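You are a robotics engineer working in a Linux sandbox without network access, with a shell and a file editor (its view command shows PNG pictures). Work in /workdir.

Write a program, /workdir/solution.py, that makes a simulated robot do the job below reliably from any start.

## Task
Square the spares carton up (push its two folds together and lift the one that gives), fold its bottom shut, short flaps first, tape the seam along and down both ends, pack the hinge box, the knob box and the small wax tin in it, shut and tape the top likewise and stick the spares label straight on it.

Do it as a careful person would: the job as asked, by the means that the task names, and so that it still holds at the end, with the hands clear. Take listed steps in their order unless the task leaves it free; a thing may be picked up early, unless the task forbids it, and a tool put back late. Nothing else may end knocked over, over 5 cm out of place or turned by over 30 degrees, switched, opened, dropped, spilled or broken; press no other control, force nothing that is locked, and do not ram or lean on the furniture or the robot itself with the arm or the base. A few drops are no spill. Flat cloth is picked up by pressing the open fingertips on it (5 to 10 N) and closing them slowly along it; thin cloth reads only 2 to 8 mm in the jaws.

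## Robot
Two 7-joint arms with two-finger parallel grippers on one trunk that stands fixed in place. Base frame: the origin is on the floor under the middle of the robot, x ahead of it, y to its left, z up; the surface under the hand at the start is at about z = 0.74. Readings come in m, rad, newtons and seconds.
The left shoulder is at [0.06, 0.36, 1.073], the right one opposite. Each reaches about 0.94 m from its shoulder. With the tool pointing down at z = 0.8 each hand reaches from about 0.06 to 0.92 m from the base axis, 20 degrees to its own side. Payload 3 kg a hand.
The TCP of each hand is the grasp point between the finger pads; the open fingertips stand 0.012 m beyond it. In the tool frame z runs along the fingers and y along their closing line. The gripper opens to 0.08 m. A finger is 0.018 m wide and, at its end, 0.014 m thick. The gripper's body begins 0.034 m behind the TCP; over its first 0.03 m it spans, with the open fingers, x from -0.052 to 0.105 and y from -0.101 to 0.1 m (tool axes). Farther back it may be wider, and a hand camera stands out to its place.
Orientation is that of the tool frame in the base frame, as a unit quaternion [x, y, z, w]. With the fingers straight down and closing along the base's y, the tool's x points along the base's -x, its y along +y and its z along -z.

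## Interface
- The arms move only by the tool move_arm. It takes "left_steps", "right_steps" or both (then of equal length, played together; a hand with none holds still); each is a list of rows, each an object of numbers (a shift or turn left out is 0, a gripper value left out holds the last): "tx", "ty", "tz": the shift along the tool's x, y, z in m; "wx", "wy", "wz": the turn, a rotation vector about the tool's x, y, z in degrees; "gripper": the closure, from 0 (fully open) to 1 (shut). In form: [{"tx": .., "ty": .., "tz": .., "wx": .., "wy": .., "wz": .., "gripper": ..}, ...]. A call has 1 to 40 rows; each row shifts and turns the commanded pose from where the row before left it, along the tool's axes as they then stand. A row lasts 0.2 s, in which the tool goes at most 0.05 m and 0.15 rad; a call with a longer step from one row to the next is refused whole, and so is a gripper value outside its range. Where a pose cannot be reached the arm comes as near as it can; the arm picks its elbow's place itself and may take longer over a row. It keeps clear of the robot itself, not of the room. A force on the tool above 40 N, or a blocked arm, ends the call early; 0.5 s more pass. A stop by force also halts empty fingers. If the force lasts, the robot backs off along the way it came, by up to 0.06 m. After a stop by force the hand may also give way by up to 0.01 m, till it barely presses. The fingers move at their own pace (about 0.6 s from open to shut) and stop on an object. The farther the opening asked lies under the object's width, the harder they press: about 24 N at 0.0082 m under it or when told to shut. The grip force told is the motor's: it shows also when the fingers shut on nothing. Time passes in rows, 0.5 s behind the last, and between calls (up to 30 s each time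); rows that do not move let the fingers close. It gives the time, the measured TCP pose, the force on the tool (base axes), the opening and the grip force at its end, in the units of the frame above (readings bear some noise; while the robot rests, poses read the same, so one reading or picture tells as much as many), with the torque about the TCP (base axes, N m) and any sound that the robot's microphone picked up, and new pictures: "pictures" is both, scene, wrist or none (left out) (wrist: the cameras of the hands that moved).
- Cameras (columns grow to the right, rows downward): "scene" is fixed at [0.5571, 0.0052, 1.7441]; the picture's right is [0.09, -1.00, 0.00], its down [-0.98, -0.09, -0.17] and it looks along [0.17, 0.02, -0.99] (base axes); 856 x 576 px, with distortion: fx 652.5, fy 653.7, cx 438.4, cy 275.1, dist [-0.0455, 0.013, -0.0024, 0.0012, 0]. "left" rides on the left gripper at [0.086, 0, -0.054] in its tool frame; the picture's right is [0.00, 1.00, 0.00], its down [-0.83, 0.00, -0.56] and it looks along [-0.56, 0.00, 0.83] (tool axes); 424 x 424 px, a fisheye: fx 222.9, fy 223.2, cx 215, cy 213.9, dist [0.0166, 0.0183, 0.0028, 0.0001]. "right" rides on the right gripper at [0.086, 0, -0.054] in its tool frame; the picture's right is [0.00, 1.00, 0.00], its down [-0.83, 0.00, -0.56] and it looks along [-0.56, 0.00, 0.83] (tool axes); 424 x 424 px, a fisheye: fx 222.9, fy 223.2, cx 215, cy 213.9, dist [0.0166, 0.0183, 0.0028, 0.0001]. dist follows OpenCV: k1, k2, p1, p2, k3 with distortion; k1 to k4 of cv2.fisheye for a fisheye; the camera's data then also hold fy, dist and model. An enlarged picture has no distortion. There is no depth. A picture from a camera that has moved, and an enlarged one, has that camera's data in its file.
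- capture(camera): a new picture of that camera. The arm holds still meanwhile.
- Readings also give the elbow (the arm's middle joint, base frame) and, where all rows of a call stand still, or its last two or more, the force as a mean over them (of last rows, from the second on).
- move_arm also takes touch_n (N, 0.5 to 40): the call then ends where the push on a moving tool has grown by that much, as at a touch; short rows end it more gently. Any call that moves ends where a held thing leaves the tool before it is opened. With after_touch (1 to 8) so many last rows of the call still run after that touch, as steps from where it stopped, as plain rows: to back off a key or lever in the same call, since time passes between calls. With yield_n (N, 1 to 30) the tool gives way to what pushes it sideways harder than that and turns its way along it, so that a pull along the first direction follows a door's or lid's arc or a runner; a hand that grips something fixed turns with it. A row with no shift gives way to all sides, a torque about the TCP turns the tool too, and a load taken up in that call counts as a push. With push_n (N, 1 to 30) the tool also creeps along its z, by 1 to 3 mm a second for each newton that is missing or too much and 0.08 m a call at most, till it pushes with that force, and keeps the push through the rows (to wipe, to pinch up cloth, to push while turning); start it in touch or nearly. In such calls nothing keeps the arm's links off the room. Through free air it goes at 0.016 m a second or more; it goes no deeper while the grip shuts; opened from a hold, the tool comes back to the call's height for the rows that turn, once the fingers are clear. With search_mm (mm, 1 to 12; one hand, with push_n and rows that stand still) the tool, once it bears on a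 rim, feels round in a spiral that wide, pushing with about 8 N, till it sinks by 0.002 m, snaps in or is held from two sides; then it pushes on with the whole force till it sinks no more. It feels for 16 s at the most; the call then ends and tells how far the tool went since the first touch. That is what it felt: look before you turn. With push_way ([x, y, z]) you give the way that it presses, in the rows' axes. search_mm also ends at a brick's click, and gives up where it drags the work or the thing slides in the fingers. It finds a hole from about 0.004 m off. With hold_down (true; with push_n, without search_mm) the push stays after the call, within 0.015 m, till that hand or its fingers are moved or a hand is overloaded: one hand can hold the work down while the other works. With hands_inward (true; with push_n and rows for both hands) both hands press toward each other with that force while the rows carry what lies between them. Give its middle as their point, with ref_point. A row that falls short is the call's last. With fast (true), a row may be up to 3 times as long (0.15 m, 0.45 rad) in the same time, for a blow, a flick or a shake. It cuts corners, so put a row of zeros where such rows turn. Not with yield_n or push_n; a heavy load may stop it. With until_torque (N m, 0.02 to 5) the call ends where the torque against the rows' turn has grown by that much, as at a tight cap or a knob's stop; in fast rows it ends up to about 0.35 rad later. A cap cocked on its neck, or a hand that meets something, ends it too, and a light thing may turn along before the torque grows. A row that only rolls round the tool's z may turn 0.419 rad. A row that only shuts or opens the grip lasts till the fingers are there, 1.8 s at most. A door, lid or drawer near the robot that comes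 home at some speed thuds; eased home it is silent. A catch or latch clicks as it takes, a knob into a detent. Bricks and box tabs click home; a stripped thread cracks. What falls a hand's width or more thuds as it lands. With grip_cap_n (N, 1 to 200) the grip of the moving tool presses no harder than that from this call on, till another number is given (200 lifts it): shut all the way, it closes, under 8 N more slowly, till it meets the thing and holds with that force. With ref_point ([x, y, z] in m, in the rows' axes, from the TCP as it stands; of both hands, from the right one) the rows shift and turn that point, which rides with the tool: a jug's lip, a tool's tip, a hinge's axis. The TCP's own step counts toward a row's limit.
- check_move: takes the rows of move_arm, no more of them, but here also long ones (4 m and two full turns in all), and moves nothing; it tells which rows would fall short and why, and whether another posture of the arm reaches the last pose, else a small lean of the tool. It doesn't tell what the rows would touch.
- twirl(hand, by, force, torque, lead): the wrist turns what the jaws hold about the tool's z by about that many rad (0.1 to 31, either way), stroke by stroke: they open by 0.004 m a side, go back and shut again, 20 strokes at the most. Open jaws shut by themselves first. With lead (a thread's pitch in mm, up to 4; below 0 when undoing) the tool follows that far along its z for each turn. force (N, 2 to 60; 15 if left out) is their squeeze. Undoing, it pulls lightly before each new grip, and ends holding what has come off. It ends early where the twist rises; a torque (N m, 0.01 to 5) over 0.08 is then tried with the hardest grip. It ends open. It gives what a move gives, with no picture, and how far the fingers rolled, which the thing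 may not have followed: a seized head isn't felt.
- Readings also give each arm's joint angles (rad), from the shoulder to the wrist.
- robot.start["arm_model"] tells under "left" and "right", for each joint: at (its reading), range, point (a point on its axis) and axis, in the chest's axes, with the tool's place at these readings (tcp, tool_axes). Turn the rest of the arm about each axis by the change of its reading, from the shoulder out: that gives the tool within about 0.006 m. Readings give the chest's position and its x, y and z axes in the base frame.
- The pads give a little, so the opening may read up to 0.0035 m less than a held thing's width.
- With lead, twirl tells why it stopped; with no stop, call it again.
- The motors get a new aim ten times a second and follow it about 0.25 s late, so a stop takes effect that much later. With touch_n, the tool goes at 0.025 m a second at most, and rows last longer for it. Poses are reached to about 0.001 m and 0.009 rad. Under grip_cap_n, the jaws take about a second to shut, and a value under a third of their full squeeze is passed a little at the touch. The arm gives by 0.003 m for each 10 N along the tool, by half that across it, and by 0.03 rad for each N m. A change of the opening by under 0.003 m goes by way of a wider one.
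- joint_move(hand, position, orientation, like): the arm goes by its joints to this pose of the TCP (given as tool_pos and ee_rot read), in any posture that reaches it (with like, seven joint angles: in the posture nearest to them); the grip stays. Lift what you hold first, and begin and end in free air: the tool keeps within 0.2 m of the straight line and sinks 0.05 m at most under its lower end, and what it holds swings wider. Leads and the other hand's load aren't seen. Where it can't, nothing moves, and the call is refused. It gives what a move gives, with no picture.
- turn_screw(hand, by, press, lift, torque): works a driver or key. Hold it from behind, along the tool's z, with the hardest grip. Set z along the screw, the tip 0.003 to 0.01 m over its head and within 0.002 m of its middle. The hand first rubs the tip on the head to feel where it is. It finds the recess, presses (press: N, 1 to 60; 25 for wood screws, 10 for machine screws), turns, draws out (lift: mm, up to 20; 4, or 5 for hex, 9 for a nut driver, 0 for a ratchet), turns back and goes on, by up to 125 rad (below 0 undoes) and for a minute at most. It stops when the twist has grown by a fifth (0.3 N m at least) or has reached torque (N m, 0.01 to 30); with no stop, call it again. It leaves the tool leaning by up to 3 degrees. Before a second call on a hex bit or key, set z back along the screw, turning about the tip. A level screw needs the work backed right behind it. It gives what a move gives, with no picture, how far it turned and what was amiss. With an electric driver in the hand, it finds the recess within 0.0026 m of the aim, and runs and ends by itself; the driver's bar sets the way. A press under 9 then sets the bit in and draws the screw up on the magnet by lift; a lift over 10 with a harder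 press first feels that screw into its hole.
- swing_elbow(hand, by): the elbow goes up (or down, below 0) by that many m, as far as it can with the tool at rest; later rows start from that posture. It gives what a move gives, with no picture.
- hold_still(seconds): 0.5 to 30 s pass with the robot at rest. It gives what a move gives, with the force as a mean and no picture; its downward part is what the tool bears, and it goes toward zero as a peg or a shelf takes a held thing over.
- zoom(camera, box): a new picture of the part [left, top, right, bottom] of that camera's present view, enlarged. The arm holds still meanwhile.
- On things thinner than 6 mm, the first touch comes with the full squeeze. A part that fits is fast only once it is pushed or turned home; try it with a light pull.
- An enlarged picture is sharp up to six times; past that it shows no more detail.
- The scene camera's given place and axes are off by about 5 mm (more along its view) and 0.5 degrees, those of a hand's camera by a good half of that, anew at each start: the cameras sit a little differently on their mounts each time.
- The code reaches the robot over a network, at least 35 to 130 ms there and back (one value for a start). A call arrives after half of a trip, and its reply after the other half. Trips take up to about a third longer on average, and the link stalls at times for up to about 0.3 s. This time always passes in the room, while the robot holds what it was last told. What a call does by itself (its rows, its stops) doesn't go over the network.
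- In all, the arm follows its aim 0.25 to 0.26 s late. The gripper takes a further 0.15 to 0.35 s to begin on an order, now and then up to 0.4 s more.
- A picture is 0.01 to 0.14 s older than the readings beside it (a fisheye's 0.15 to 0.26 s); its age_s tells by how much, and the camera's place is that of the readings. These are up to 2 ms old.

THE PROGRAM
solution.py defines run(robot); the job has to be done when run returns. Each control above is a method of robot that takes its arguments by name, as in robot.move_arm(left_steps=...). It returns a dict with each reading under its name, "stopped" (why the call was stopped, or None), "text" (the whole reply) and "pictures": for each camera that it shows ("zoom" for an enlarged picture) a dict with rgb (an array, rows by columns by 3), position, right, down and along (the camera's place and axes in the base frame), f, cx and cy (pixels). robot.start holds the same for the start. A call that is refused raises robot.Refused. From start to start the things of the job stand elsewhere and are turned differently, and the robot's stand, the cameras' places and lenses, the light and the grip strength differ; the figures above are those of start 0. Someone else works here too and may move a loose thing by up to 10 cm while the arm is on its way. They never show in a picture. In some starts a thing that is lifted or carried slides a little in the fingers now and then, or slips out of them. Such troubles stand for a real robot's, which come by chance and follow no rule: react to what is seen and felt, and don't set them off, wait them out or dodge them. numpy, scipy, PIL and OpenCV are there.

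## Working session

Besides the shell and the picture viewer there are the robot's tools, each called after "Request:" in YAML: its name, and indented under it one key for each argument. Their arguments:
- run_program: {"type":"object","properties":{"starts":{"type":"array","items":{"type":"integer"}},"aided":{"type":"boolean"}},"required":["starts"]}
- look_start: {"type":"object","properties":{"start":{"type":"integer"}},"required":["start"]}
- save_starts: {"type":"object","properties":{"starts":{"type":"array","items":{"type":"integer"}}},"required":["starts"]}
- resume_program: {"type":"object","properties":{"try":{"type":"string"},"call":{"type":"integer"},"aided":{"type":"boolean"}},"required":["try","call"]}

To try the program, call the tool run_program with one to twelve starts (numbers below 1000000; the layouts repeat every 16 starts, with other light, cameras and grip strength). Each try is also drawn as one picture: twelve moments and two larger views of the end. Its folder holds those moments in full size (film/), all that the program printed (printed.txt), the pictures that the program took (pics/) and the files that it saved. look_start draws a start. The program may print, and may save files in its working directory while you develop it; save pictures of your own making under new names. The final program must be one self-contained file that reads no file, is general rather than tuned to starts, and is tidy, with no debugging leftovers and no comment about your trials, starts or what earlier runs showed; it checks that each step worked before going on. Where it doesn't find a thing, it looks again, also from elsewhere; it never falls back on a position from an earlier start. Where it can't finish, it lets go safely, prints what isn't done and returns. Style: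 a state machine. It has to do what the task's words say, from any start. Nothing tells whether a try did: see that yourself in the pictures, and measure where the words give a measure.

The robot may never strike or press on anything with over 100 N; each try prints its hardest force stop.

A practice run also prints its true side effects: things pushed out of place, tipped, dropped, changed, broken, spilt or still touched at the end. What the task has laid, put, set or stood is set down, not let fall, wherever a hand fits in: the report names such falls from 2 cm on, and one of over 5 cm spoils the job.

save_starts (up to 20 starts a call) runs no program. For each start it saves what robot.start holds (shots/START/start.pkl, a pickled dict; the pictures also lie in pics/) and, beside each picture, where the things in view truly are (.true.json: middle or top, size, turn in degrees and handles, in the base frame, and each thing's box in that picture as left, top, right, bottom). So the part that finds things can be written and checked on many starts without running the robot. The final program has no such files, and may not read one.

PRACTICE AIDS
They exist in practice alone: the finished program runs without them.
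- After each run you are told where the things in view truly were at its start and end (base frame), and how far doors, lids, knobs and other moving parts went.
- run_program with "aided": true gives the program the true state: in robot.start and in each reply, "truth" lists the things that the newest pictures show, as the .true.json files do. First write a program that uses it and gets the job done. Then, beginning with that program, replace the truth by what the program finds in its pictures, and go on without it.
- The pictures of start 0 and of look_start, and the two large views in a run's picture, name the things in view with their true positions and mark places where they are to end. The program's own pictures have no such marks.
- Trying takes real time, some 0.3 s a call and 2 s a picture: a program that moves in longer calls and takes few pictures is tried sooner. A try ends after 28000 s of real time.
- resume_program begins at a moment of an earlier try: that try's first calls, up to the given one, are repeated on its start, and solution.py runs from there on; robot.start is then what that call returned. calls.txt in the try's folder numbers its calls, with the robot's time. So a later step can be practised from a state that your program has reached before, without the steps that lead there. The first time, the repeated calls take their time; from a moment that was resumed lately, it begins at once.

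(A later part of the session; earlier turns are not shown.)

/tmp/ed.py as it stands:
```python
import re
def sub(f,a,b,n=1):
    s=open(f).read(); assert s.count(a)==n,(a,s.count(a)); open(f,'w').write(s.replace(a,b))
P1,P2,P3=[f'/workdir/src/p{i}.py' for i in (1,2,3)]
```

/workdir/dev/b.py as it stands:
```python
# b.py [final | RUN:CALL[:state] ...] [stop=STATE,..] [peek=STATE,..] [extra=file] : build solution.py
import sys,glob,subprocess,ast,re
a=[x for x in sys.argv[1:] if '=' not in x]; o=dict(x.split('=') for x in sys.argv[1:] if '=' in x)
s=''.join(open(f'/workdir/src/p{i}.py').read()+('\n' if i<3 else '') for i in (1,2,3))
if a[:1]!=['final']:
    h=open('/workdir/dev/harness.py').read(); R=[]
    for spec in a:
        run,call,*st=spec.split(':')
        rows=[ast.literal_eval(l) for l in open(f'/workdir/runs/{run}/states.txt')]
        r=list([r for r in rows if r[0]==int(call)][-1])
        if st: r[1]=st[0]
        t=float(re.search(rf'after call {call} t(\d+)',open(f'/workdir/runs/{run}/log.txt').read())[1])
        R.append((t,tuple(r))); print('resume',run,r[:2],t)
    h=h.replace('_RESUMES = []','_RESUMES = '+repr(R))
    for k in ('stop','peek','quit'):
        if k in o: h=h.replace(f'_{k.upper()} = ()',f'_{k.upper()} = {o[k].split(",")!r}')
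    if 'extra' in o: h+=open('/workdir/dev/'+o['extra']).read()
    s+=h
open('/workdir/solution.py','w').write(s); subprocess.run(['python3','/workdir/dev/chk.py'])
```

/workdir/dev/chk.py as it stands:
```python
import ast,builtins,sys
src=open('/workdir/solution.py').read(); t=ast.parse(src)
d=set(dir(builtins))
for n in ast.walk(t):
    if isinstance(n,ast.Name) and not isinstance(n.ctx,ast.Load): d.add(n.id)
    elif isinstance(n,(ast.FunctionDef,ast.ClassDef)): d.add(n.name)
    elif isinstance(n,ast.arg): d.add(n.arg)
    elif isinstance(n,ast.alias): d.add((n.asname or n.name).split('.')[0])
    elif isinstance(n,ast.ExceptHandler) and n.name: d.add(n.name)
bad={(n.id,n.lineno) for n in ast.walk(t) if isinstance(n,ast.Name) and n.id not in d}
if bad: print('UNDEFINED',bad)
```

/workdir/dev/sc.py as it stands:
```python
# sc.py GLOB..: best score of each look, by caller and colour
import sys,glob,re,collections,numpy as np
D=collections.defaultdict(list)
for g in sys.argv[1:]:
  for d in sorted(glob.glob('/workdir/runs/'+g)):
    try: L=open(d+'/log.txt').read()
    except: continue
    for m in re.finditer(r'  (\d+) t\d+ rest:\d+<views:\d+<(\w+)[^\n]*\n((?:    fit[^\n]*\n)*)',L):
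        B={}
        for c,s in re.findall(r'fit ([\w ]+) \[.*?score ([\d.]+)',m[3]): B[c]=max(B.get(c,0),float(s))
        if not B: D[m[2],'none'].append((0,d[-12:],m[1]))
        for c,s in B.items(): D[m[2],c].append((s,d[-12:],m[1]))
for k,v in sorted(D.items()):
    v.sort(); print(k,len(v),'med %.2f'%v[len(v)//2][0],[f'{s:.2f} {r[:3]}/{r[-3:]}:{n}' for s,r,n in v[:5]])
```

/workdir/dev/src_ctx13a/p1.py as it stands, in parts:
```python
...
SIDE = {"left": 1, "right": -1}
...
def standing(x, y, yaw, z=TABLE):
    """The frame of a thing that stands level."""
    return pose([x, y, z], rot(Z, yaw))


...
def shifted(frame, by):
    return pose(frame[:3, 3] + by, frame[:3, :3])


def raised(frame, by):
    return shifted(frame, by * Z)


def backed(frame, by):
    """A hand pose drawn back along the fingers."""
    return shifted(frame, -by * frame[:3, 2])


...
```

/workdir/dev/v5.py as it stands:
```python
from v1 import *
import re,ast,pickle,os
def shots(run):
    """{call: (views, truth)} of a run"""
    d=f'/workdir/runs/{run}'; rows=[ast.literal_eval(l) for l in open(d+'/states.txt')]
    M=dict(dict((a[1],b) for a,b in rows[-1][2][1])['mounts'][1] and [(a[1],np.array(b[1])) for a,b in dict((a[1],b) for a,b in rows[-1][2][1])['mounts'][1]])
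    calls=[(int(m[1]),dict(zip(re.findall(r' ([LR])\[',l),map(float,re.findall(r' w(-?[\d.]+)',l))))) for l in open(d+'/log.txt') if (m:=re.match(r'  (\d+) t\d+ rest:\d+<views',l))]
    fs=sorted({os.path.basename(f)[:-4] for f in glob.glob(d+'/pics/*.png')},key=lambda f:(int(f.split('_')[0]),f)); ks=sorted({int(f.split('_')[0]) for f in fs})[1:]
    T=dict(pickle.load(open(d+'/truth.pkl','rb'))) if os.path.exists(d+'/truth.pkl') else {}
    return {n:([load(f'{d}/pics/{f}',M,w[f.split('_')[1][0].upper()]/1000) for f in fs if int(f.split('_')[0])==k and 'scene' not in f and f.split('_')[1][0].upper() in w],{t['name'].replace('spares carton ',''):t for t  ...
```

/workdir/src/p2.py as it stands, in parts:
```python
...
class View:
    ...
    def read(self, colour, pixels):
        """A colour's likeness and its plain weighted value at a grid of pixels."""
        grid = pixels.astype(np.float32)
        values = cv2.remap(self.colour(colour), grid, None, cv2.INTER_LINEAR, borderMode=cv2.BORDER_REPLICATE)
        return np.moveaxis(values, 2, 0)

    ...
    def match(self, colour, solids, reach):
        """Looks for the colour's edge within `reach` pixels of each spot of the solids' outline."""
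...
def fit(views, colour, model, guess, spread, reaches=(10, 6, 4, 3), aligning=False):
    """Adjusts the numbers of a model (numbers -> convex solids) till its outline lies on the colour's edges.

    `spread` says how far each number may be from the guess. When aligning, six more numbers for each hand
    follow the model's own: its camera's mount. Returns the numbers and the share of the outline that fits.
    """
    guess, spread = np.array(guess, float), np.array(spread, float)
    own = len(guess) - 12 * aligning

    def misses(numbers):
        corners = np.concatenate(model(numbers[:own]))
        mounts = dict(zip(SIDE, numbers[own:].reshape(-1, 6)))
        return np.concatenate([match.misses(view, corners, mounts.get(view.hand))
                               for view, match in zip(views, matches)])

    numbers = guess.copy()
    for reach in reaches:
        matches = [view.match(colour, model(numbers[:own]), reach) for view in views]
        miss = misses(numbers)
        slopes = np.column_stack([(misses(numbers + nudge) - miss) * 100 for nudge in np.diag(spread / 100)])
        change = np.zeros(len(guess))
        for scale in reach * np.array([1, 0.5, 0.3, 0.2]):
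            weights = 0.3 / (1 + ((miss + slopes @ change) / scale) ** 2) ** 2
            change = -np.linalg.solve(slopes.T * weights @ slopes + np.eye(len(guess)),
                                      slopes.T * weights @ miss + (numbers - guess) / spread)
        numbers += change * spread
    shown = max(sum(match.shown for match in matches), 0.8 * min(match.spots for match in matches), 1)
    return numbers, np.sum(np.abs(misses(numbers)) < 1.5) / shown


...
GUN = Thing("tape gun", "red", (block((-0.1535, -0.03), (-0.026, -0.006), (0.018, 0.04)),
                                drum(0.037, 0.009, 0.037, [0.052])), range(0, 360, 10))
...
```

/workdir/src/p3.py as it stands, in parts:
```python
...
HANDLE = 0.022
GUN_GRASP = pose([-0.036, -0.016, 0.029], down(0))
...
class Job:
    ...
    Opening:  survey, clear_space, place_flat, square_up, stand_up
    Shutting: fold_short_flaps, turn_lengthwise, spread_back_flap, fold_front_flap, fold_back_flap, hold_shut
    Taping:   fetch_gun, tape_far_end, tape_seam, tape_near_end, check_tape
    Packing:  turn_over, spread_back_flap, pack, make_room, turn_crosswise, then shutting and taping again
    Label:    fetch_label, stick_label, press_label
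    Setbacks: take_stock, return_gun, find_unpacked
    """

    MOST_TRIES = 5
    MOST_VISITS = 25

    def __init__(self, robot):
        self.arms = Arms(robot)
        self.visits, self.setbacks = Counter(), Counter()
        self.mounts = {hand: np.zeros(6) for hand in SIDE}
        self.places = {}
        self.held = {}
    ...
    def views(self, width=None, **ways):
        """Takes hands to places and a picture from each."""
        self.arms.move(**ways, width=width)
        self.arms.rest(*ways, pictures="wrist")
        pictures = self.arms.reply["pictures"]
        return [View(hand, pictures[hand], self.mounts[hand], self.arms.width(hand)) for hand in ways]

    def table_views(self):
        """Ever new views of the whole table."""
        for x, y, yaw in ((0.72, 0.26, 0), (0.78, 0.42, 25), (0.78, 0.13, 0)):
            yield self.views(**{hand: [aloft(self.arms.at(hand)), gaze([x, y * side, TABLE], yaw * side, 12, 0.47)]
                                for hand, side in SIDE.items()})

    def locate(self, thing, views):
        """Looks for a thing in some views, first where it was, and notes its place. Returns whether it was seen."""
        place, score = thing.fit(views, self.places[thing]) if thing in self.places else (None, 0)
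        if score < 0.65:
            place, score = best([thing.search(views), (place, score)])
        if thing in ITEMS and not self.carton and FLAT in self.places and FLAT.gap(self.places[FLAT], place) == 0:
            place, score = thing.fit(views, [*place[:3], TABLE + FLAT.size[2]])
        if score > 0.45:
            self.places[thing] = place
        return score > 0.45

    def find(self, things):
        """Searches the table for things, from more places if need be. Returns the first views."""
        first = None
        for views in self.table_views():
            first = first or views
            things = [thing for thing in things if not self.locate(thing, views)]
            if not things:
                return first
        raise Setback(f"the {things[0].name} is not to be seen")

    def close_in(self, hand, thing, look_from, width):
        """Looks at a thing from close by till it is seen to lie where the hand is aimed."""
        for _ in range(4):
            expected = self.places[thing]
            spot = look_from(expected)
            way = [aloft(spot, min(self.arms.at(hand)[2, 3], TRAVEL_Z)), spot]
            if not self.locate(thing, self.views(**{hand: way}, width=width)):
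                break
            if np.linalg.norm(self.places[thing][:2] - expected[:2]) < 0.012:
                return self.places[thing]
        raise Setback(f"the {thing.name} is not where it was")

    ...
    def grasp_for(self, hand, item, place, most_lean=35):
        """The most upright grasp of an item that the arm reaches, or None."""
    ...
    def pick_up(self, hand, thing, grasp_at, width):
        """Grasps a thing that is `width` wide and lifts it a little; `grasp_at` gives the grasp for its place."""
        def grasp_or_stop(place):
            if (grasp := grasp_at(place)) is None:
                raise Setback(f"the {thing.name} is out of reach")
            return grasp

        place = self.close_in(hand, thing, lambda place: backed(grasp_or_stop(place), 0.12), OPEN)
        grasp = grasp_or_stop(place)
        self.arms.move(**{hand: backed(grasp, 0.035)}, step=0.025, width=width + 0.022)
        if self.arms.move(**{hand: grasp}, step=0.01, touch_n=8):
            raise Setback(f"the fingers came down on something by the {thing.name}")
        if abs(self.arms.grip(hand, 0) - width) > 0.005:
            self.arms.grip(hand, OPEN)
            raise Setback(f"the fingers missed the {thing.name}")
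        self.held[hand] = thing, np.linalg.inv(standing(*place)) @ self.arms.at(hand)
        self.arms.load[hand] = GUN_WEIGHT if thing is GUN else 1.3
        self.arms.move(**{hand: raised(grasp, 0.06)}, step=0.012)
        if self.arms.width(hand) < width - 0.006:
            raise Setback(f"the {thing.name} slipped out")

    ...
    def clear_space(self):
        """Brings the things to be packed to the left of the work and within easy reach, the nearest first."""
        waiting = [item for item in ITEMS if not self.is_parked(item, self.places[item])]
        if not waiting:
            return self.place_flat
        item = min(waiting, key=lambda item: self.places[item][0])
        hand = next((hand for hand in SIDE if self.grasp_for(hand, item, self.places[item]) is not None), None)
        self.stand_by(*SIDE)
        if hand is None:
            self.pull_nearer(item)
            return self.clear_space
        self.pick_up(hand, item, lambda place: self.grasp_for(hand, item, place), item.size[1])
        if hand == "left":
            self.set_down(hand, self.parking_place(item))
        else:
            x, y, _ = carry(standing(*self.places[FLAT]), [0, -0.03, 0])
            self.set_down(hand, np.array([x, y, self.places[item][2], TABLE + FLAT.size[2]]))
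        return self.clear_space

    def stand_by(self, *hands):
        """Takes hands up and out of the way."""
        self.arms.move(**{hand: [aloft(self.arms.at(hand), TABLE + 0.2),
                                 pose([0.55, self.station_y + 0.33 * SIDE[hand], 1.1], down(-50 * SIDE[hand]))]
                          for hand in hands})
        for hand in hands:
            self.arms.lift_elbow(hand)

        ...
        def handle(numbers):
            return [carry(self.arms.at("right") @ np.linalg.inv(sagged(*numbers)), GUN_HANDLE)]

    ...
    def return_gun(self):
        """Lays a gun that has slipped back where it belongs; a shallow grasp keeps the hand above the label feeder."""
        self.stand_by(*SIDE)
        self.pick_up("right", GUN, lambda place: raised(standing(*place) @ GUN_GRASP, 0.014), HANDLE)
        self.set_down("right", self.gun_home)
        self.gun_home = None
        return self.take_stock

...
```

View /workdir/pics/m.png

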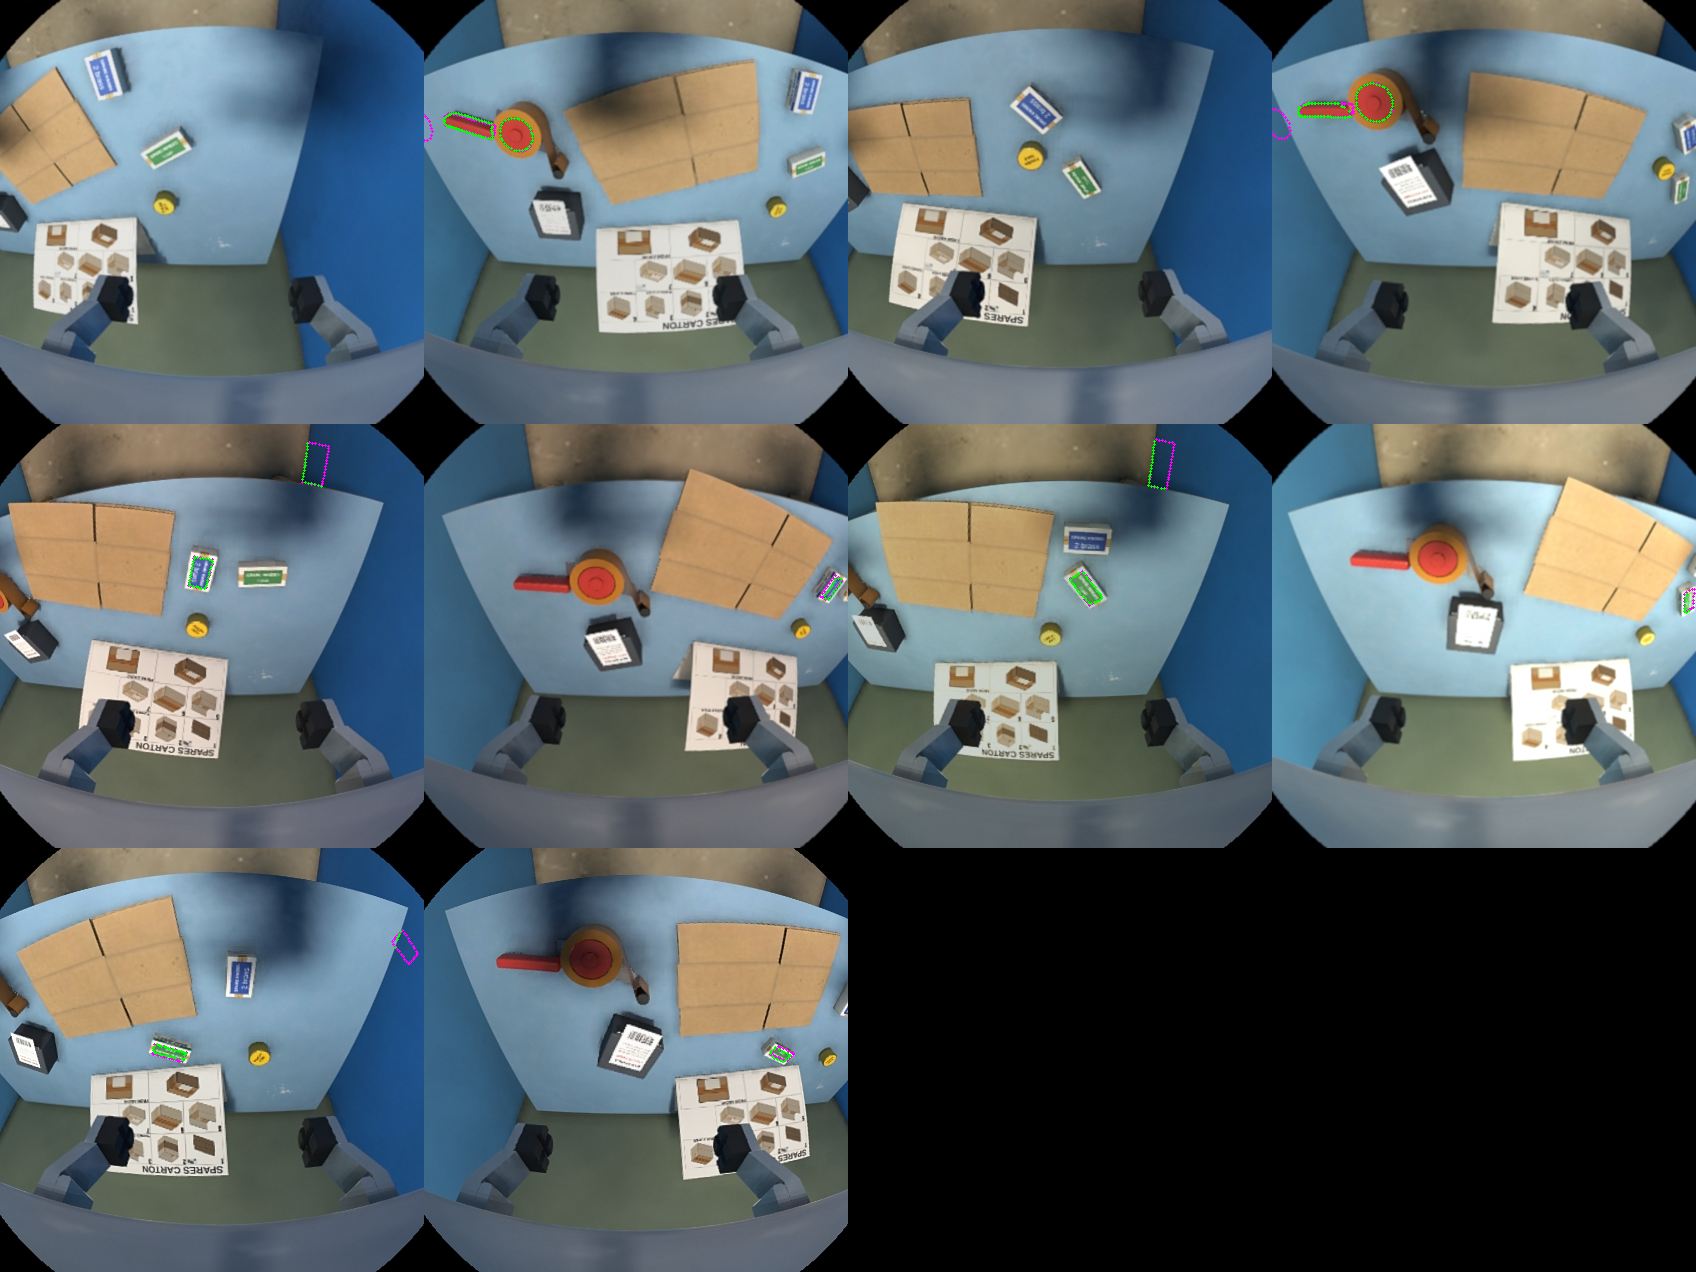

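```bash
cd /workdir; cat > /tmp/e.py <<'E'
exec(open('/tmp/ed.py').read())
sub(P2,'''    shown = max(sum(match.shown for match in matches), 0.8 * min(match.spots for match in matches), 1)
''','''    fullest = max(matches, key=lambda match: match.shown)
    shown = max(sum(match.shown for match in matches), 0.8 * fullest.spots, 1)
''')
sub(P3,'''    def locate(self, thing, views):
''','''    def locate(self, thing, views, least=0.45):
''')
sub(P3,'''        if score > 0.45:
            self.places[thing] = place
        return score > 0.45
''','''        if score > least:
            self.places[thing] = place
        return score > least
''')
sub(P3,'''        for views in self.table_views():
            first = first or views
            things = [thing for thing in things if not self.locate(thing, views)]
''','''        for views, least in zip(self.table_views(), (0.57, 0.55, 0.45)):
            first = first or views
            things = [thing for thing in things if not self.locate(thing, views, least)]
''')
sub(P3,'''            if not self.locate(thing, self.views(**{hand: way}, width=width)):
                break
''','''            if not self.locate(thing, self.views(**{hand: way}, width=width), 0.38):
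                break
''')
sub(P3,'''        hand = next((hand for hand in SIDE if self.grasp_for(hand, item, self.places[item]) is not None), None)
''','''        farther = self.places[item] + [0.006, 0, 0, 0]
        hand = next((hand for hand in SIDE if self.grasp_for(hand, item, farther) is not None), None)
''')
sub(P3,'''backed(grasp, 0.035)}, step=0.025''','''backed(grasp, 0.05)}, step=0.025''')
sub(P3,'''        """Lays a gun that has slipped back where it belongs; a shallow grasp keeps the hand above the label feeder."""
        self.stand_by(*SIDE)
        self.pick_up("right", GUN, lambda place: raised(standing(*place) @ GUN_GRASP, 0.014), HANDLE)
''','''        """Lays a gun that has slipped back where it belongs.

        A shallow grasp keeps the hand above the label feeder. Each new try is farther along the handle.
        """
        grasp = shifted(GUN_GRASP, [-0.03 * (self.setbacks["return_gun", len(self.undone)] % 4), 0, 0.014])
        self.stand_by(*SIDE)
        self.pick_up("right", GUN, lambda place: standing(*place) @ grasp, HANDLE)
''')
sub(P3,'MOST_TRIES = 5','MOST_TRIES = 7')
E
python3 /tmp/e.py; cd dev; sed -i 's/Pool(6)/Pool(2)/' v19.py; python3 v19.py; cd ..; cat runs/058_start285/calls.txt | sed -n 275,284p | cut -c1-200
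```

```text
hinge box 47 [(0.32, '050_start261', 0.49, 0.17), (0.39, '049_start228', 0.9, 0.51), (0.4, '041_start213', 0.83, 0.43), (0.41, '058_start293', 0.6, 0.18), (0.44, '051_start276', 0.95, 0.51), (0.46, '051_start278', 0.97, 0.51)] worst false 0.51 worst true 0.49
knob box 47 [(0.21, '047_start262', 0.71, 0.5), (0.29, '058_start294', 0.79, 0.5), (0.35, '042_start230', 0.85, 0.5), (0.37, '051_start278', 0.87, 0.5), (0.44, '051_start276', 0.94, 0.5), (0.45, '036_start205', 0.73, 0.28)] worst false 0.5 worst true 0.67
red tape gun 44 [(0.2, '047_start257', 0.9, 0.7), (0.25, '058_start273', 0.94, 0.7), (0.27, '045_start252', 0.75, 0.47), (0.28, '039_start209', 0.96, 0.68), (0.29, '047_start266', 0.91, 0.62), (0.3, '042_start226', 0.82, 0.52)] worst false 0.7 worst true 0.75
small wax tin 47 [(0.71, '039_start209', 0.71, 0.0), (0.73, '047_start266', 0.73, 0.0), (0.74, '045_start254', 0.93, 0.2), (0.74, '058_start273', 0.74, 0.0), (0.75, '045_start252', 0.96, 0.21), (0.76, '047_start262', 0.76, 0.0)] worst false 0.21 worst true 0.71
spares label 47 [(0.31, '045_start255', 0.74, 0.43), (0.34, '050_start261', 0.65, 0.31), (0.39, '047_start262', 0.74, 0.35), (0.4, '051_start284', 0.67, 0.27), (0.41, '058_start296', 0.76, 0.35), (0.42, '058_start295', 0.7, 0.28)] worst false 0.5 worst true 0.65
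275 677.8 s move_arm
276 679.8 s move_arm
277 682.3 s move_arm
278 684.5 s move_arm
279 687.7 s move_arm
280 690.8 s move_arm
281 691.8 s move_arm
282 694.9 s move_arm
283 696.1 s joint_move
284 700.5 s move_arm
```

```bash
cd /workdir; python3 dev/b.py
```

```text
(no output)
```

Request:
run_program:
  starts: [300,301,302,303,304,305,306,307,308,309,310,311]

```text
start 300: the program crashed; ended at 670 s after 273 calls; force stops 0; side effects: none; picture: runs/059_start300/film.png
truly, at the start (base frame, m): spares carton middle [0.7, 0.1, 0.742], turned -90.0 degrees; hinge box middle [0.693, 0.389, 0.755], turned 103.0 degrees; spares carton inside top [0.655, 0.1, 0.823], turned -90.0 degrees; knob box middle [0.89, 0.248, 0.758], turned -3.0 degrees; small wax tin middle [0.846, 0.375, 0.757], turned -157.0 degrees; spares label middle [0.815, -0.3, 0.815], turned -90.0 degrees; spares carton back bottom flap middle [0.609, -0.06, 0.751], turned to 0.0 degrees (shut 90.0, open 0.0); spares carton back wall middle [0.7, -0.06, 0.751], turned to 178.0 degrees (shut 90.0, open 0.0); spares carton back top flap middle [0.791, -0.06, 0.751], turned to 0.0 degrees (shut 90.0, open 0.0); red tape gun middle [0.635, -0.366, 0.769], turned 82.0 degrees; spares carton front bottom flap middle [0.609, 0.1, 0.742], turned to 0.0 degrees (shut 90.0, open 0.0); spares carton left bottom flap middle [0.613, 0.13, 0.748], turned to 0.0 degrees (shut 90.0, open 0.0); spares carton left wall middle [0.7, 0.13, 0.748], turned to 2.0 degrees (shut 90.0, open 0.0); label feeder middle [0.841, -0.3, 0.777], turned -90.0 degrees; spares carton front top flap middle [0.791, 0.1, 0.742], turned to 0.0 degrees (shut 90.0, open 0.0); spares carton left top flap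 middle [0.787, 0.13, 0.748], turned to 0.0 degrees (shut 90.0, open 0.0)
truly, at the end (base frame, m): spares carton middle [0.56, 0.042, 0.792], turned 91.0 degrees; hinge box middle [0.615, 0.124, 0.762], turned 0.0 degrees; small wax tin middle [0.621, 0.043, 0.796], turned 82.0 degrees; spares label middle [0.815, -0.3, 0.815], turned -90.0 degrees; spares carton front top flap middle [0.56, 0.042, 0.884], turned to -0.2 degrees (shut 90.0, open 0.0); spares carton left top flap middle [0.641, -0.029, 0.856], turned to 65.9 degrees (shut 90.0, open 0.0); spares carton right top flap middle [0.643, 0.121, 0.856], turned to 65.2 degrees (shut 90.0, open 0.0); spares carton back top flap middle [0.743, 0.05, 0.879], turned to -28.7 degrees (shut 90.0, open 0.0); spares carton left wall middle [0.643, -0.066, 0.792], turned to 87.6 degrees (shut 90.0, open 0.0); spares carton right wall middle [0.641, 0.158, 0.792], turned to 87.6 degrees (shut 90.0, open 0.0); spares carton left bottom flap middle [0.641, -0.025, 0.745], turned to 89.7 degrees (shut 90.0, open 0.0); spares carton right bottom flap middle [0.643, 0.117, 0.745], turned to 89.7 degrees (shut 90.0, open 0.0); spares carton back wall middle [0.724, 0.05, 0.792], turned to 92.4 degrees (shut 90.0, open 0.0); spares carton front bottom flap middle [0.601, 0.042, 0.742], turned to 90.0 degrees (shut 90.0, open 0.0); spares carton back bottom flap middle [0.683, 0.05, 0.742], turned to 90.0 degrees (shut 90.0, open 0.0); red tape gun middle [0.634, -0.367, 0.769], turned 83.0 degrees
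truly, parts that move: spares carton back bottom flap turns from 90 (shut) to 0 (open) degrees: 0 at the start, -62.6 to 90.3 on the way, 90 at the end; spares carton back wall turns from 90 (shut) to 0 (open) degrees: 178 at the start, 45 to 178 on the way, 92.4 at the end; spares carton back top flap turns from 90 (shut) to 0 (open) degrees: 0 at the start, -61.5 to 3.2 on the way, -28.7 at the end; spares carton front bottom flap turns from 90 (shut) to 0 (open) degrees: 0 at the start, -8.5 to 90.3 on the way, 90 at the end; spares carton left bottom flap turns from 90 (shut) to 0 (open) degrees: 0 at the start, 0 to 127.8 on the way, 89.7 at the end; spares carton left wall turns from 90 (shut) to 0 (open) degrees: 2 at the start, 2 to 135 on the way, 87.6 at the end; spares carton front top flap turns from 90 (shut) to 0 (open) degrees: 0 at the start, -10.4 to 3.7 on the way, -0.2 at the end; spares carton left top flap turns from 90 (shut) to 0 (open) degrees: 0 at the start, -1.4 to 127.6 on the way, 65.9 at the end
l; the commanded pose is now the measured one
pack: the fingers missed the knob box
Traceback (most recent call last):
  File "solution.py", line 1749, in run
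    job.run()
    ~~~~~~~^^
  File "solution.py", line 724, in run
    state = self.step(state)
  File "solution.py", line 1725, in step
    return Job.step(s, logged)
           ~~~~~~~~^^^^^^^^^^^
  File "solution.py", line 732, in step
    return state() if self.visits[stage] <= self.MOST_VISITS else None
           ~~~~~^^
  File "solution.py", line 1719, in logged
    return state()
  File "solution.py", line 1156, in fold_short_flaps
    self.inspect()
    ~~~~~~~~~~~~^^
  File "solution.py", line 838, in inspect
    carton, score = best(guess.fit(views) for guess in guesses)
                    ~~~~^^^^^^^^^^^^^^^^^^^^^^^^^^^^^^^^^^^^^^^
  File "solution.py", line 424, in best
    return max(fits, key=lambda result: result[1])
  File "solution.py", line 838, in <genexpr>
    carton, score = best(guess.fit(views) for guess in guesses)
                         ~~~~~~~~~^^^^^^^
  File "solution.py", line 582, in fit
    numbers, score = fit(views, "shaded card", lambda numbers: self.adjusted(numbers).solids(),
                     ~~~^^^^^^^^^^^^^^^^^^^^^^^^^^^^^^^^^^^^^^^^^^^^^^^^^^^^^^^^^^^^^^^^^^^^^^^
  File "solution.py", line 1700, in fit
    n, sc = _fit(views, colour, model, guess, *a, **k)
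            ~~~~^^^^^^^^^^^^^^^^^^^^^^^^^^^^^^^^^^^^^^
  File "solution.py", line 409, in fit
    matches = [view.match(colour, model(numbers[:own]), reach) for view in views]
               ~~~~~~~~~~^^^^^^^^^^^^^^^^^^^^^^^^^^^^^^^^^^^^^
  File "solution.py", line 354, in match
    first, second, share = self.outline(solids)
                           ~~~~~~~~~~~~^^^^^^^^
  File "solution.py", line 347, in outline
    beside = flat[first[side]] + share[:, None] * sides[side] + 2.5 * outward[side]
                  ~~~~~^^^^^^
IndexError: index 54 is out of bounds for axis 0 with size 54

start 301: the program ran to its end; ended at 235 s after 119 calls; force stops 0; side effects: none; picture: runs/059_start301/film.png
truly, at the start (base frame, m): spares carton middle [0.715, 0.018, 0.742], turned -80.0 degrees; hinge box middle [0.905, 0.263, 0.755], turned 88.0 degrees; spares carton inside top [0.671, 0.01, 0.823], turned -80.0 degrees; knob box middle [0.677, 0.206, 0.758], turned 35.0 degrees; small wax tin middle [0.604, 0.35, 0.757], turned -154.0 degrees; spares label middle [0.812, -0.402, 0.815], turned -99.0 degrees; spares carton back bottom flap middle [0.654, -0.155, 0.751], turned to 0.0 degrees (shut 90.0, open 0.0); spares carton right bottom flap middle [0.663, -0.184, 0.745], turned to -0.0 degrees (shut 90.0, open 0.0); spares carton front bottom flap middle [0.625, 0.002, 0.742], turned to 0.0 degrees (shut 90.0, open 0.0); spares carton left bottom flap middle [0.623, 0.032, 0.748], turned to 0.0 degrees (shut 90.0, open 0.0); spares carton back wall middle [0.743, -0.139, 0.751], turned to 178.0 degrees (shut 90.0, open 0.0); spares carton right wall middle [0.749, -0.169, 0.745], turned to 2.0 degrees (shut 90.0, open 0.0); spares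 carton left wall middle [0.709, 0.048, 0.748], turned to 2.0 degrees (shut 90.0, open 0.0); spares carton back top flap middle [0.833, -0.122, 0.751], turned to 0.0 degrees (shut 90.0, open 0.0); spares carton right top flap middle [0.835, -0.153, 0.745], turned to -0.0 degrees (shut 90.0, open 0.0); red tape gun middle [0.663, -0.483, 0.769], turned 89.0 degrees
truly, at the end (base frame, m): spares carton middle [0.652, 0.031, 0.871], turned -102.0 degrees; hinge box middle [0.821, 0.357, 0.755], turned 94.0 degrees; spares carton inside top [0.732, 0.014, 0.916], turned -102.0 degrees; knob box middle [0.721, 0.256, 0.758], turned 40.0 degrees; small wax tin middle [0.604, 0.35, 0.757], turned -154.0 degrees; spares label middle [0.812, -0.402, 0.815], turned -99.0 degrees; spares carton left bottom flap middle [0.735, 0.084, 0.959], turned to 0.0 degrees (shut 90.0, open 0.0); spares carton right bottom flap middle [0.687, -0.134, 0.959], turned to 0.0 degrees (shut 90.0, open 0.0); spares carton front bottom flap middle [0.652, 0.031, 0.963], turned to 0.1 degrees (shut 90.0, open 0.0); spares carton left wall middle [0.735, 0.084, 0.871], turned to 58.1 degrees (shut 90.0, open 0.0); spares carton back bottom flap middle [0.778, -0.082, 0.962], turned to -9.8 degrees (shut 90.0, open 0.0); spares carton right wall middle [0.687, -0.134, 0.871], turned to 58.1 degrees (shut 90.0, open 0.0); spares carton back wall middle [0.771, -0.08, 0.871], turned to 121.9 degrees (shut 90.0, open 0.0); spares carton left top flap middle [0.736, 0.085, 0.784], turned to -1.3 degrees (shut 90.0, open 0.0); spares carton right top flap middle [0.688, -0.133, 0.784], turned to 1.3 degrees (shut 90.0, open 0.0); spares carton front top flap middle [0.652, 0.031, 0.78], turned to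 1.2 degrees (shut 90.0, open 0.0)
truly, parts that move: spares carton back bottom flap turns from 90 (shut) to 0 (open) degrees: 0 at the start, -32.6 to 0 on the way, -9.8 at the end; spares carton right bottom flap turns from 90 (shut) to 0 (open) degrees: -0 at the start, -0 to -0 on the way, 0 at the end; spares carton front bottom flap turns from 90 (shut) to 0 (open) degrees: 0 at the start, 0 to 0.1 on the way, 0.1 at the end; spares carton left bottom flap turns from 90 (shut) to 0 (open) degrees: 0 at the start, 0 to 0 on the way, 0 at the end; spares carton back wall turns from 90 (shut) to 0 (open) degrees: 178 at the start, 45 to 178 on the way, 121.9 at the end; spares carton right wall turns from 90 (shut) to 0 (open) degrees: 2 at the start, 2 to 135 on the way, 58.1 at the end; spares carton left wall turns from 90 (shut) to 0 (open) degrees: 2 at the start, 2 to 135 on the way, 58.1 at the end; spares carton back top flap turns from 90 (shut) to 0 (open) degrees: 0 at the start, -0.2 to 0.5 on the way, 0.5 at the end
fold_short_flaps: the left hand fell short of its aim
while letting go: the left hand fell short of its aim
take_stock: the left hand fell short of its aim
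while letting go: the left hand fell short of its aim
take_stock: the left hand fell short of its aim
fold_short_flaps: the left hand fell short of its aim
while letting go: the left hand fell short of its aim
take_stock: the left hand fell short of its aim
while letting go: the left hand fell short of its aim
take_stock: the left hand fell short of its aim
fold_short_flaps: the left hand fell short of its aim
while letting go: the left hand fell short of its aim
take_stock: the left hand fell short of its aim
while letting go: the left hand fell short of its aim
take_stock: the left hand fell short of its aim
fold_short_flaps: the left hand fell short of its aim
while letting go: the left hand fell short of its aim
take_stock: the left hand fell short of its aim
while letting go: the left hand fell short of its aim
Not done: fold the bottom shut, tape the bottom, pack the carton, fold the top shut, tape the top, stick the label on.

start 302: the program ran to its end; ended at 840 s after 345 calls; force stops 0; side effects: none; picture: runs/059_start302/film.png
truly, at the start (base frame, m): spares carton middle [0.698, 0.131, 0.742], turned -101.0 degrees; hinge box middle [0.669, 0.382, 0.755], turned 75.0 degrees; spares carton inside top [0.654, 0.139, 0.823], turned -101.0 degrees; knob box middle [0.576, 0.357, 0.758], turned -91.0 degrees; small wax tin middle [0.812, 0.394, 0.757], turned 65.0 degrees; spares label middle [0.891, -0.256, 0.815], turned -121.0 degrees; spares carton back bottom flap middle [0.578, -0.009, 0.751], turned to 0.0 degrees (shut 90.0, open 0.0); spares carton back wall middle [0.668, -0.026, 0.751], turned to 178.0 degrees (shut 90.0, open 0.0); spares carton back top flap middle [0.758, -0.043, 0.751], turned to 0.0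 degrees (shut 90.0, open 0.0); red tape gun middle [0.714, -0.323, 0.769], turned 79.0 degrees; spares carton front bottom flap middle [0.608, 0.148, 0.742], turned to 0.0 degrees (shut 90.0, open 0.0); spares carton left bottom flap middle [0.618, 0.177, 0.748], turned to 0.0 degrees (shut 90.0, open 0.0); spares carton left wall middle [0.704, 0.161, 0.748], turned to 2.0 degrees (shut 90.0, open 0.0); spares carton front top flap middle [0.788, 0.114, 0.742], turned to 0.0 degrees (shut 90.0, open 0.0); spares carton left top flap middle [0.789, 0.144, 0.748], turned to 0.0 degrees (shut 90.0, open 0.0)
truly, at the end (base frame, m): spares carton middle [0.643, -0.045, 0.792], turned -179.0 degrees; spares label middle [0.641, -0.006, 0.845], turned -89.0 degrees; spares carton front top flap middle [0.642, -0.004, 0.843], turned to 90.2 degrees (shut 90.0, open 0.0); red tape gun middle [0.713, -0.318, 0.769], turned 81.0 degrees; spares carton right top flap middle [0.567, 0.037, 0.839], turned to 89.9 degrees (shut 90.0, open 0.0); spares carton left top flap middle [0.71, 0.036, 0.839], turned to 89.9 degrees (shut 90.0, open 0.0); spares carton right wall middle [0.527, 0.035, 0.792], turned to 87.6 degrees (shut 90.0, open 0.0); spares carton back top flap middle [0.635, 0.078, 0.843], turned to 90.0 degrees (shut 90.0, open 0.0); spares carton back wall middle [0.634, 0.118, 0.792], turned to 92.4 degrees (shut 90.0, open 0.0)
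truly, parts that move: spares carton back bottom flap turns from 90 (shut) to 0 (open) degrees: 0 at the start, -63.6 to 90.3 on the way, 90 at the end; spares carton back wall turns from 90 (shut) to 0 (open) degrees: 178 at the start, 45 to 178 on the way, 92.4 at the end; spares carton back top flap turns from 90 (shut) to 0 (open) degrees: 0 at the start, -62.6 to 90.3 on the way, 90 at the end; spares carton front bottom flap turns from 90 (shut) to 0 (open) degrees: 0 at the start, -9.9 to 90.3 on the way, 90 at the end; spares carton left bottom flap turns from 90 (shut) to 0 (open) degrees: 0 at the start, 0 to 125.9 on the way, 89.7 at the end; spares carton left wall turns from 90 (shut) to 0 (open) degrees: 2 at the start, 2 to 135 on the way, 87.6 at the end; spares carton front top flap turns from 90 (shut) to 0 (open) degrees: 0 at the start, -8.9 to 90.3 on the way, 90.2 at the end; spares carton left top flap turns from 90 (shut) to 0 (open) degrees: 0 at the start, -1.4 to 128.3 on the way, 89.9 at the end
The carton is packed, shut and labelled.

start 303: the program ran to its end; ended at 869 s after 352 calls; force stops 0; side effects: none; picture: runs/059_start303/film.png
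truly, at the start (base frame, m): spares carton middle [0.682, -0.07, 0.742], turned -108.0 degrees; hinge box middle [0.73, 0.247, 0.755], turned 7.0 degrees; spares carton inside top [0.64, -0.056, 0.823], turned -108.0 degrees; knob box middle [0.79, 0.15, 0.758], turned -137.0 degrees; small wax tin middle [0.868, 0.044, 0.757], turned 0.0 degrees; spares label middle [0.875, -0.364, 0.815], turned -91.0 degrees; spares carton back wall middle [0.633, -0.222, 0.751], turned to 178.0 degrees (shut 90.0, open 0.0); spares carton right wall middle [0.624, -0.251, 0.745], turned to 2.0 degrees (shut 90.0, open 0.0); spares carton back bottom flap middle [0.546, -0.194, 0.751], turned to 0.0 degrees (shut 90.0, open 0.0); spares carton right bottom flap middle [0.541, -0.224, 0.745], turned to -0.0 degrees (shut 90.0, open 0.0); spares carton back top flap middle [0.72, -0.25, 0.751], turned to 0.0 degrees (shut 90.0, open 0.0); spares carton right top flap middle [0.707, -0.277, 0.745], turned to -0.0 degrees (shut 90.0, open 0.0); spares carton front bottom flap middle [0.595, -0.042, 0.742], turned to 0.0 degrees (shut 90.0, open 0.0); spares carton left wall middle [0.692, -0.041, 0.748], turned to 2.0 degrees (shut 90.0, open 0.0); spares carton front top flap middle [0.769, -0.098, 0.742], turned to 0.0 degrees (shut 90.0, open 0.0); red tape gun middle [0.728, -0.516, 0.769], turned 100.0 degrees
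truly, at the end (base frame, m): spares carton middle [0.646, -0.129, 0.792], turned -179.0 degrees; spares label middle [0.645, -0.089, 0.845], turned -89.0 degrees; red tape gun middle [0.725, -0.517, 0.769], turned 101.0 degrees; spares carton back top flap middle [0.639, -0.006, 0.843], turned to 90.0 degrees (shut 90.0, open 0.0); spares carton front top flap middle [0.645, -0.088, 0.843], turned to 90.2 degrees (shut 90.0, open 0.0); spares carton back wall middle [0.639, 0.034, 0.792], turned to 92.0 degrees (shut 90.0, open 0.0); spares carton right top flap middle [0.571, -0.047, 0.839], turned to 89.9 degrees (shut 90.0, open 0.0); spares carton left top flap middle [0.713, -0.048, 0.839], turned to 89.9 degrees (shut 90.0, open 0.0); spares carton right wall middle [0.53, -0.048, 0.792], turned to 88.0 degrees (shut 90.0, open 0.0)
truly, parts that move: spares carton back wall turns from 90 (shut) to 0 (open) degrees: 178 at the start, 45 to 178 on the way, 92 at the end; spares carton right wall turns from 90 (shut) to 0 (open) degrees: 2 at the start, 2 to 135 on the way, 88 at the end; spares carton back bottom flap turns from 90 (shut) to 0 (open) degrees: 0 at the start, -64.2 to 90.3 on the way, 90 at the end; spares carton right bottom flap turns from 90 (shut) to 0 (open) degrees: -0 at the start, -0 to 125.7 on the way, 89.7 at the end; spares carton back top flap turns from 90 (shut) to 0 (open) degrees: 0 at the start, -60.1 to 90.3 on the way, 90 at the end; spares carton right top flap turns from 90 (shut) to 0 (open) degrees: -0 at the start, -0 to 129.1 on the way, 89.9 at the end; spares carton front bottom flap turns from 90 (shut) to 0 (open) degrees: 0 at the start, -7.7 to 90.3 on the way, 90 at the end; spares carton left wall turns from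 90 (shut) to 0 (open) degrees: 2 at the start, 2 to 135 on the way, 88 at the end
The carton is packed, shut and labelled.

start 304: the program ran to its end; ended at 925 s after 372 calls; force stops 0; side effects: none; picture: runs/059_start304/film.png
truly, at the start (base frame, m): hinge box middle [0.613, 0.335, 0.755], turned 121.0 degrees; spares carton inside top [0.677, 0.153, 0.823], turned -107.0 degrees; knob box middle [0.754, 0.341, 0.758], turned 162.0 degrees; small wax tin middle [0.837, -0.102, 0.757], turned 72.0 degrees; spares label middle [0.828, -0.288, 0.815], turned -80.0 degrees; red tape gun middle [0.639, -0.333, 0.769], turned 92.0 degrees; spares carton back wall middle [0.674, -0.013, 0.751], turned to 178.0 degrees (shut 90.0, open 0.0); spares carton right bottom flap middle [0.582, -0.016, 0.745], turned to -0.0 degrees (shut 90.0, open 0.0); spares carton back bottom flap middle [0.586, 0.014, 0.751], turned to 0.0 degrees (shut 90.0, open 0.0); spares carton left bottom flap middle [0.645, 0.195, 0.748], turned to 0.0 degrees (shut 90.0, open 0.0); spares carton back top flap middle [0.761, -0.039, 0.751], turned to 0.0 degrees (shut 90.0, open 0.0); spares carton front bottom flap middle [0.632, 0.167, 0.742], turned to 0.0 degrees (shut 90.0, open 0.0); label feeder middle [0.854, -0.284, 0.777], turned -80.0 degrees; spares carton left wall middle [0.728, 0.169, 0.748], turned to 2.0 degrees (shut 90.0, open 0.0); spares carton front top flap middle [0.807, 0.114, 0.742], turned to 0.0 degrees (shut 90.0, open 0.0); spares carton left top flap middle [0.812, 0.144, 0.748], turned to 0.0 degrees (shut 90.0, open 0.0)
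truly, at the end (base frame, m): spares carton middle [0.641, -0.038, 0.792], turned 180.0 degrees; spares label middle [0.643, 0.002, 0.845], turned -90.0 degrees; red tape gun middle [0.635, -0.334, 0.769], turned 94.0 degrees; spares carton front top flap middle [0.641, 0.002, 0.843], turned to 90.2 degrees (shut 90.0, open 0.0); spares carton right top flap middle [0.566, 0.045, 0.839], turned to 89.9 degrees (shut 90.0, open 0.0); spares carton left top flap middle [0.709, 0.042, 0.839], turned to 89.9 degrees (shut 90.0, open 0.0); spares carton right wall middle [0.526, 0.044, 0.792], turned to 87.6 degrees (shut 90.0, open 0.0); spares carton back top flap middle [0.634, 0.084, 0.843], turned to 90.0 degrees (shut 90.0, open 0.0); spares carton back wall middle [0.634, 0.125, 0.792], turned to 92.4 degrees (shut 90.0, open 0.0); label feeder middle [0.854, -0.284, 0.777], turned -80.0 degrees
truly, parts that move: spares carton back wall turns from 90 (shut) to 0 (open) degrees: 178 at the start, 45 to 178 on the way, 92.4 at the end; spares carton right bottom flap turns from 90 (shut) to 0 (open) degrees: -0 at the start, -0 to 125.6 on the way, 89.7 at the end; spares carton back bottom flap turns from 90 (shut) to 0 (open) degrees: 0 at the start, -63.3 to 90.3 on the way, 90 at the end; spares carton left bottom flap turns from 90 (shut) to 0 (open) degrees: 0 at the start, 0 to 129 on the way, 89.7 at the end; spares carton back top flap turns from 90 (shut) to 0 (open) degrees: 0 at the start, -61.4 to 90.3 on the way, 90 at the end; spares carton front bottom flap turns from 90 (shut) to 0 (open) degrees: 0 at the start, -7.9 to 90.3 on the way, 90 at the end; spares carton left wall turns from 90 (shut) to 0 (open) degrees: 2 at the start, 2 to 135 on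 the way, 87.6 at the end; spares carton front top flap turns from 90 (shut) to 0 (open) degrees: 0 at the start, -10.1 to 90.3 on the way, 90.2 at the end
The carton is packed, shut and labelled.

start 305: the program ran to its end; ended at 920 s after 368 calls; force stops 0; side effects: none; picture: runs/059_start305/film.png
truly, at the start (base frame, m): spares carton middle [0.695, -0.113, 0.742], turned -73.0 degrees; hinge box middle [0.743, 0.159, 0.755], turned 119.0 degrees; spares carton inside top [0.653, -0.126, 0.823], turned -73.0 degrees; knob box middle [0.575, 0.068, 0.758], turned 6.0 degrees; small wax tin middle [0.898, 0.132, 0.757], turned -172.0 degrees; spares label middle [0.885, -0.467, 0.815], turned -94.0 degrees; spares carton back bottom flap middle [0.656, -0.293, 0.751], turned to 0.0 degrees (shut 90.0, open 0.0); spares carton right bottom flap middle [0.669, -0.32, 0.745], turned to -0.0 degrees (shut 90.0, open 0.0); spares carton front bottom flap middle [0.608, -0.14, 0.742], turned to 0.0 degrees (shut 90.0, open 0.0); spares carton left wall middle [0.686, -0.084, 0.748], turned to 2.0 degrees (shut 90.0, open 0.0); spares carton left bottom flap middle [0.603, -0.11, 0.748], turned to 0.0 degrees (shut 90.0, open 0.0); spares carton left top flap middle [0.77, -0.058, 0.748], turned to 0.0 degrees (shut 90.0, open 0.0); red tape gun middle [0.666, -0.535, 0.769], turned 65.0 degrees; spares carton back wall middle [0.743, -0.265, 0.751], turned to 178.0 degrees (shut 90.0, open 0.0); spares carton right wall middle [0.752, -0.294, 0.745], turned to 2.0 degrees (shut 90.0, open 0.0); spares carton front top flap middle [0.783, -0.085, 0.742], turned to 0.0 degrees (shut 90.0, open 0.0)
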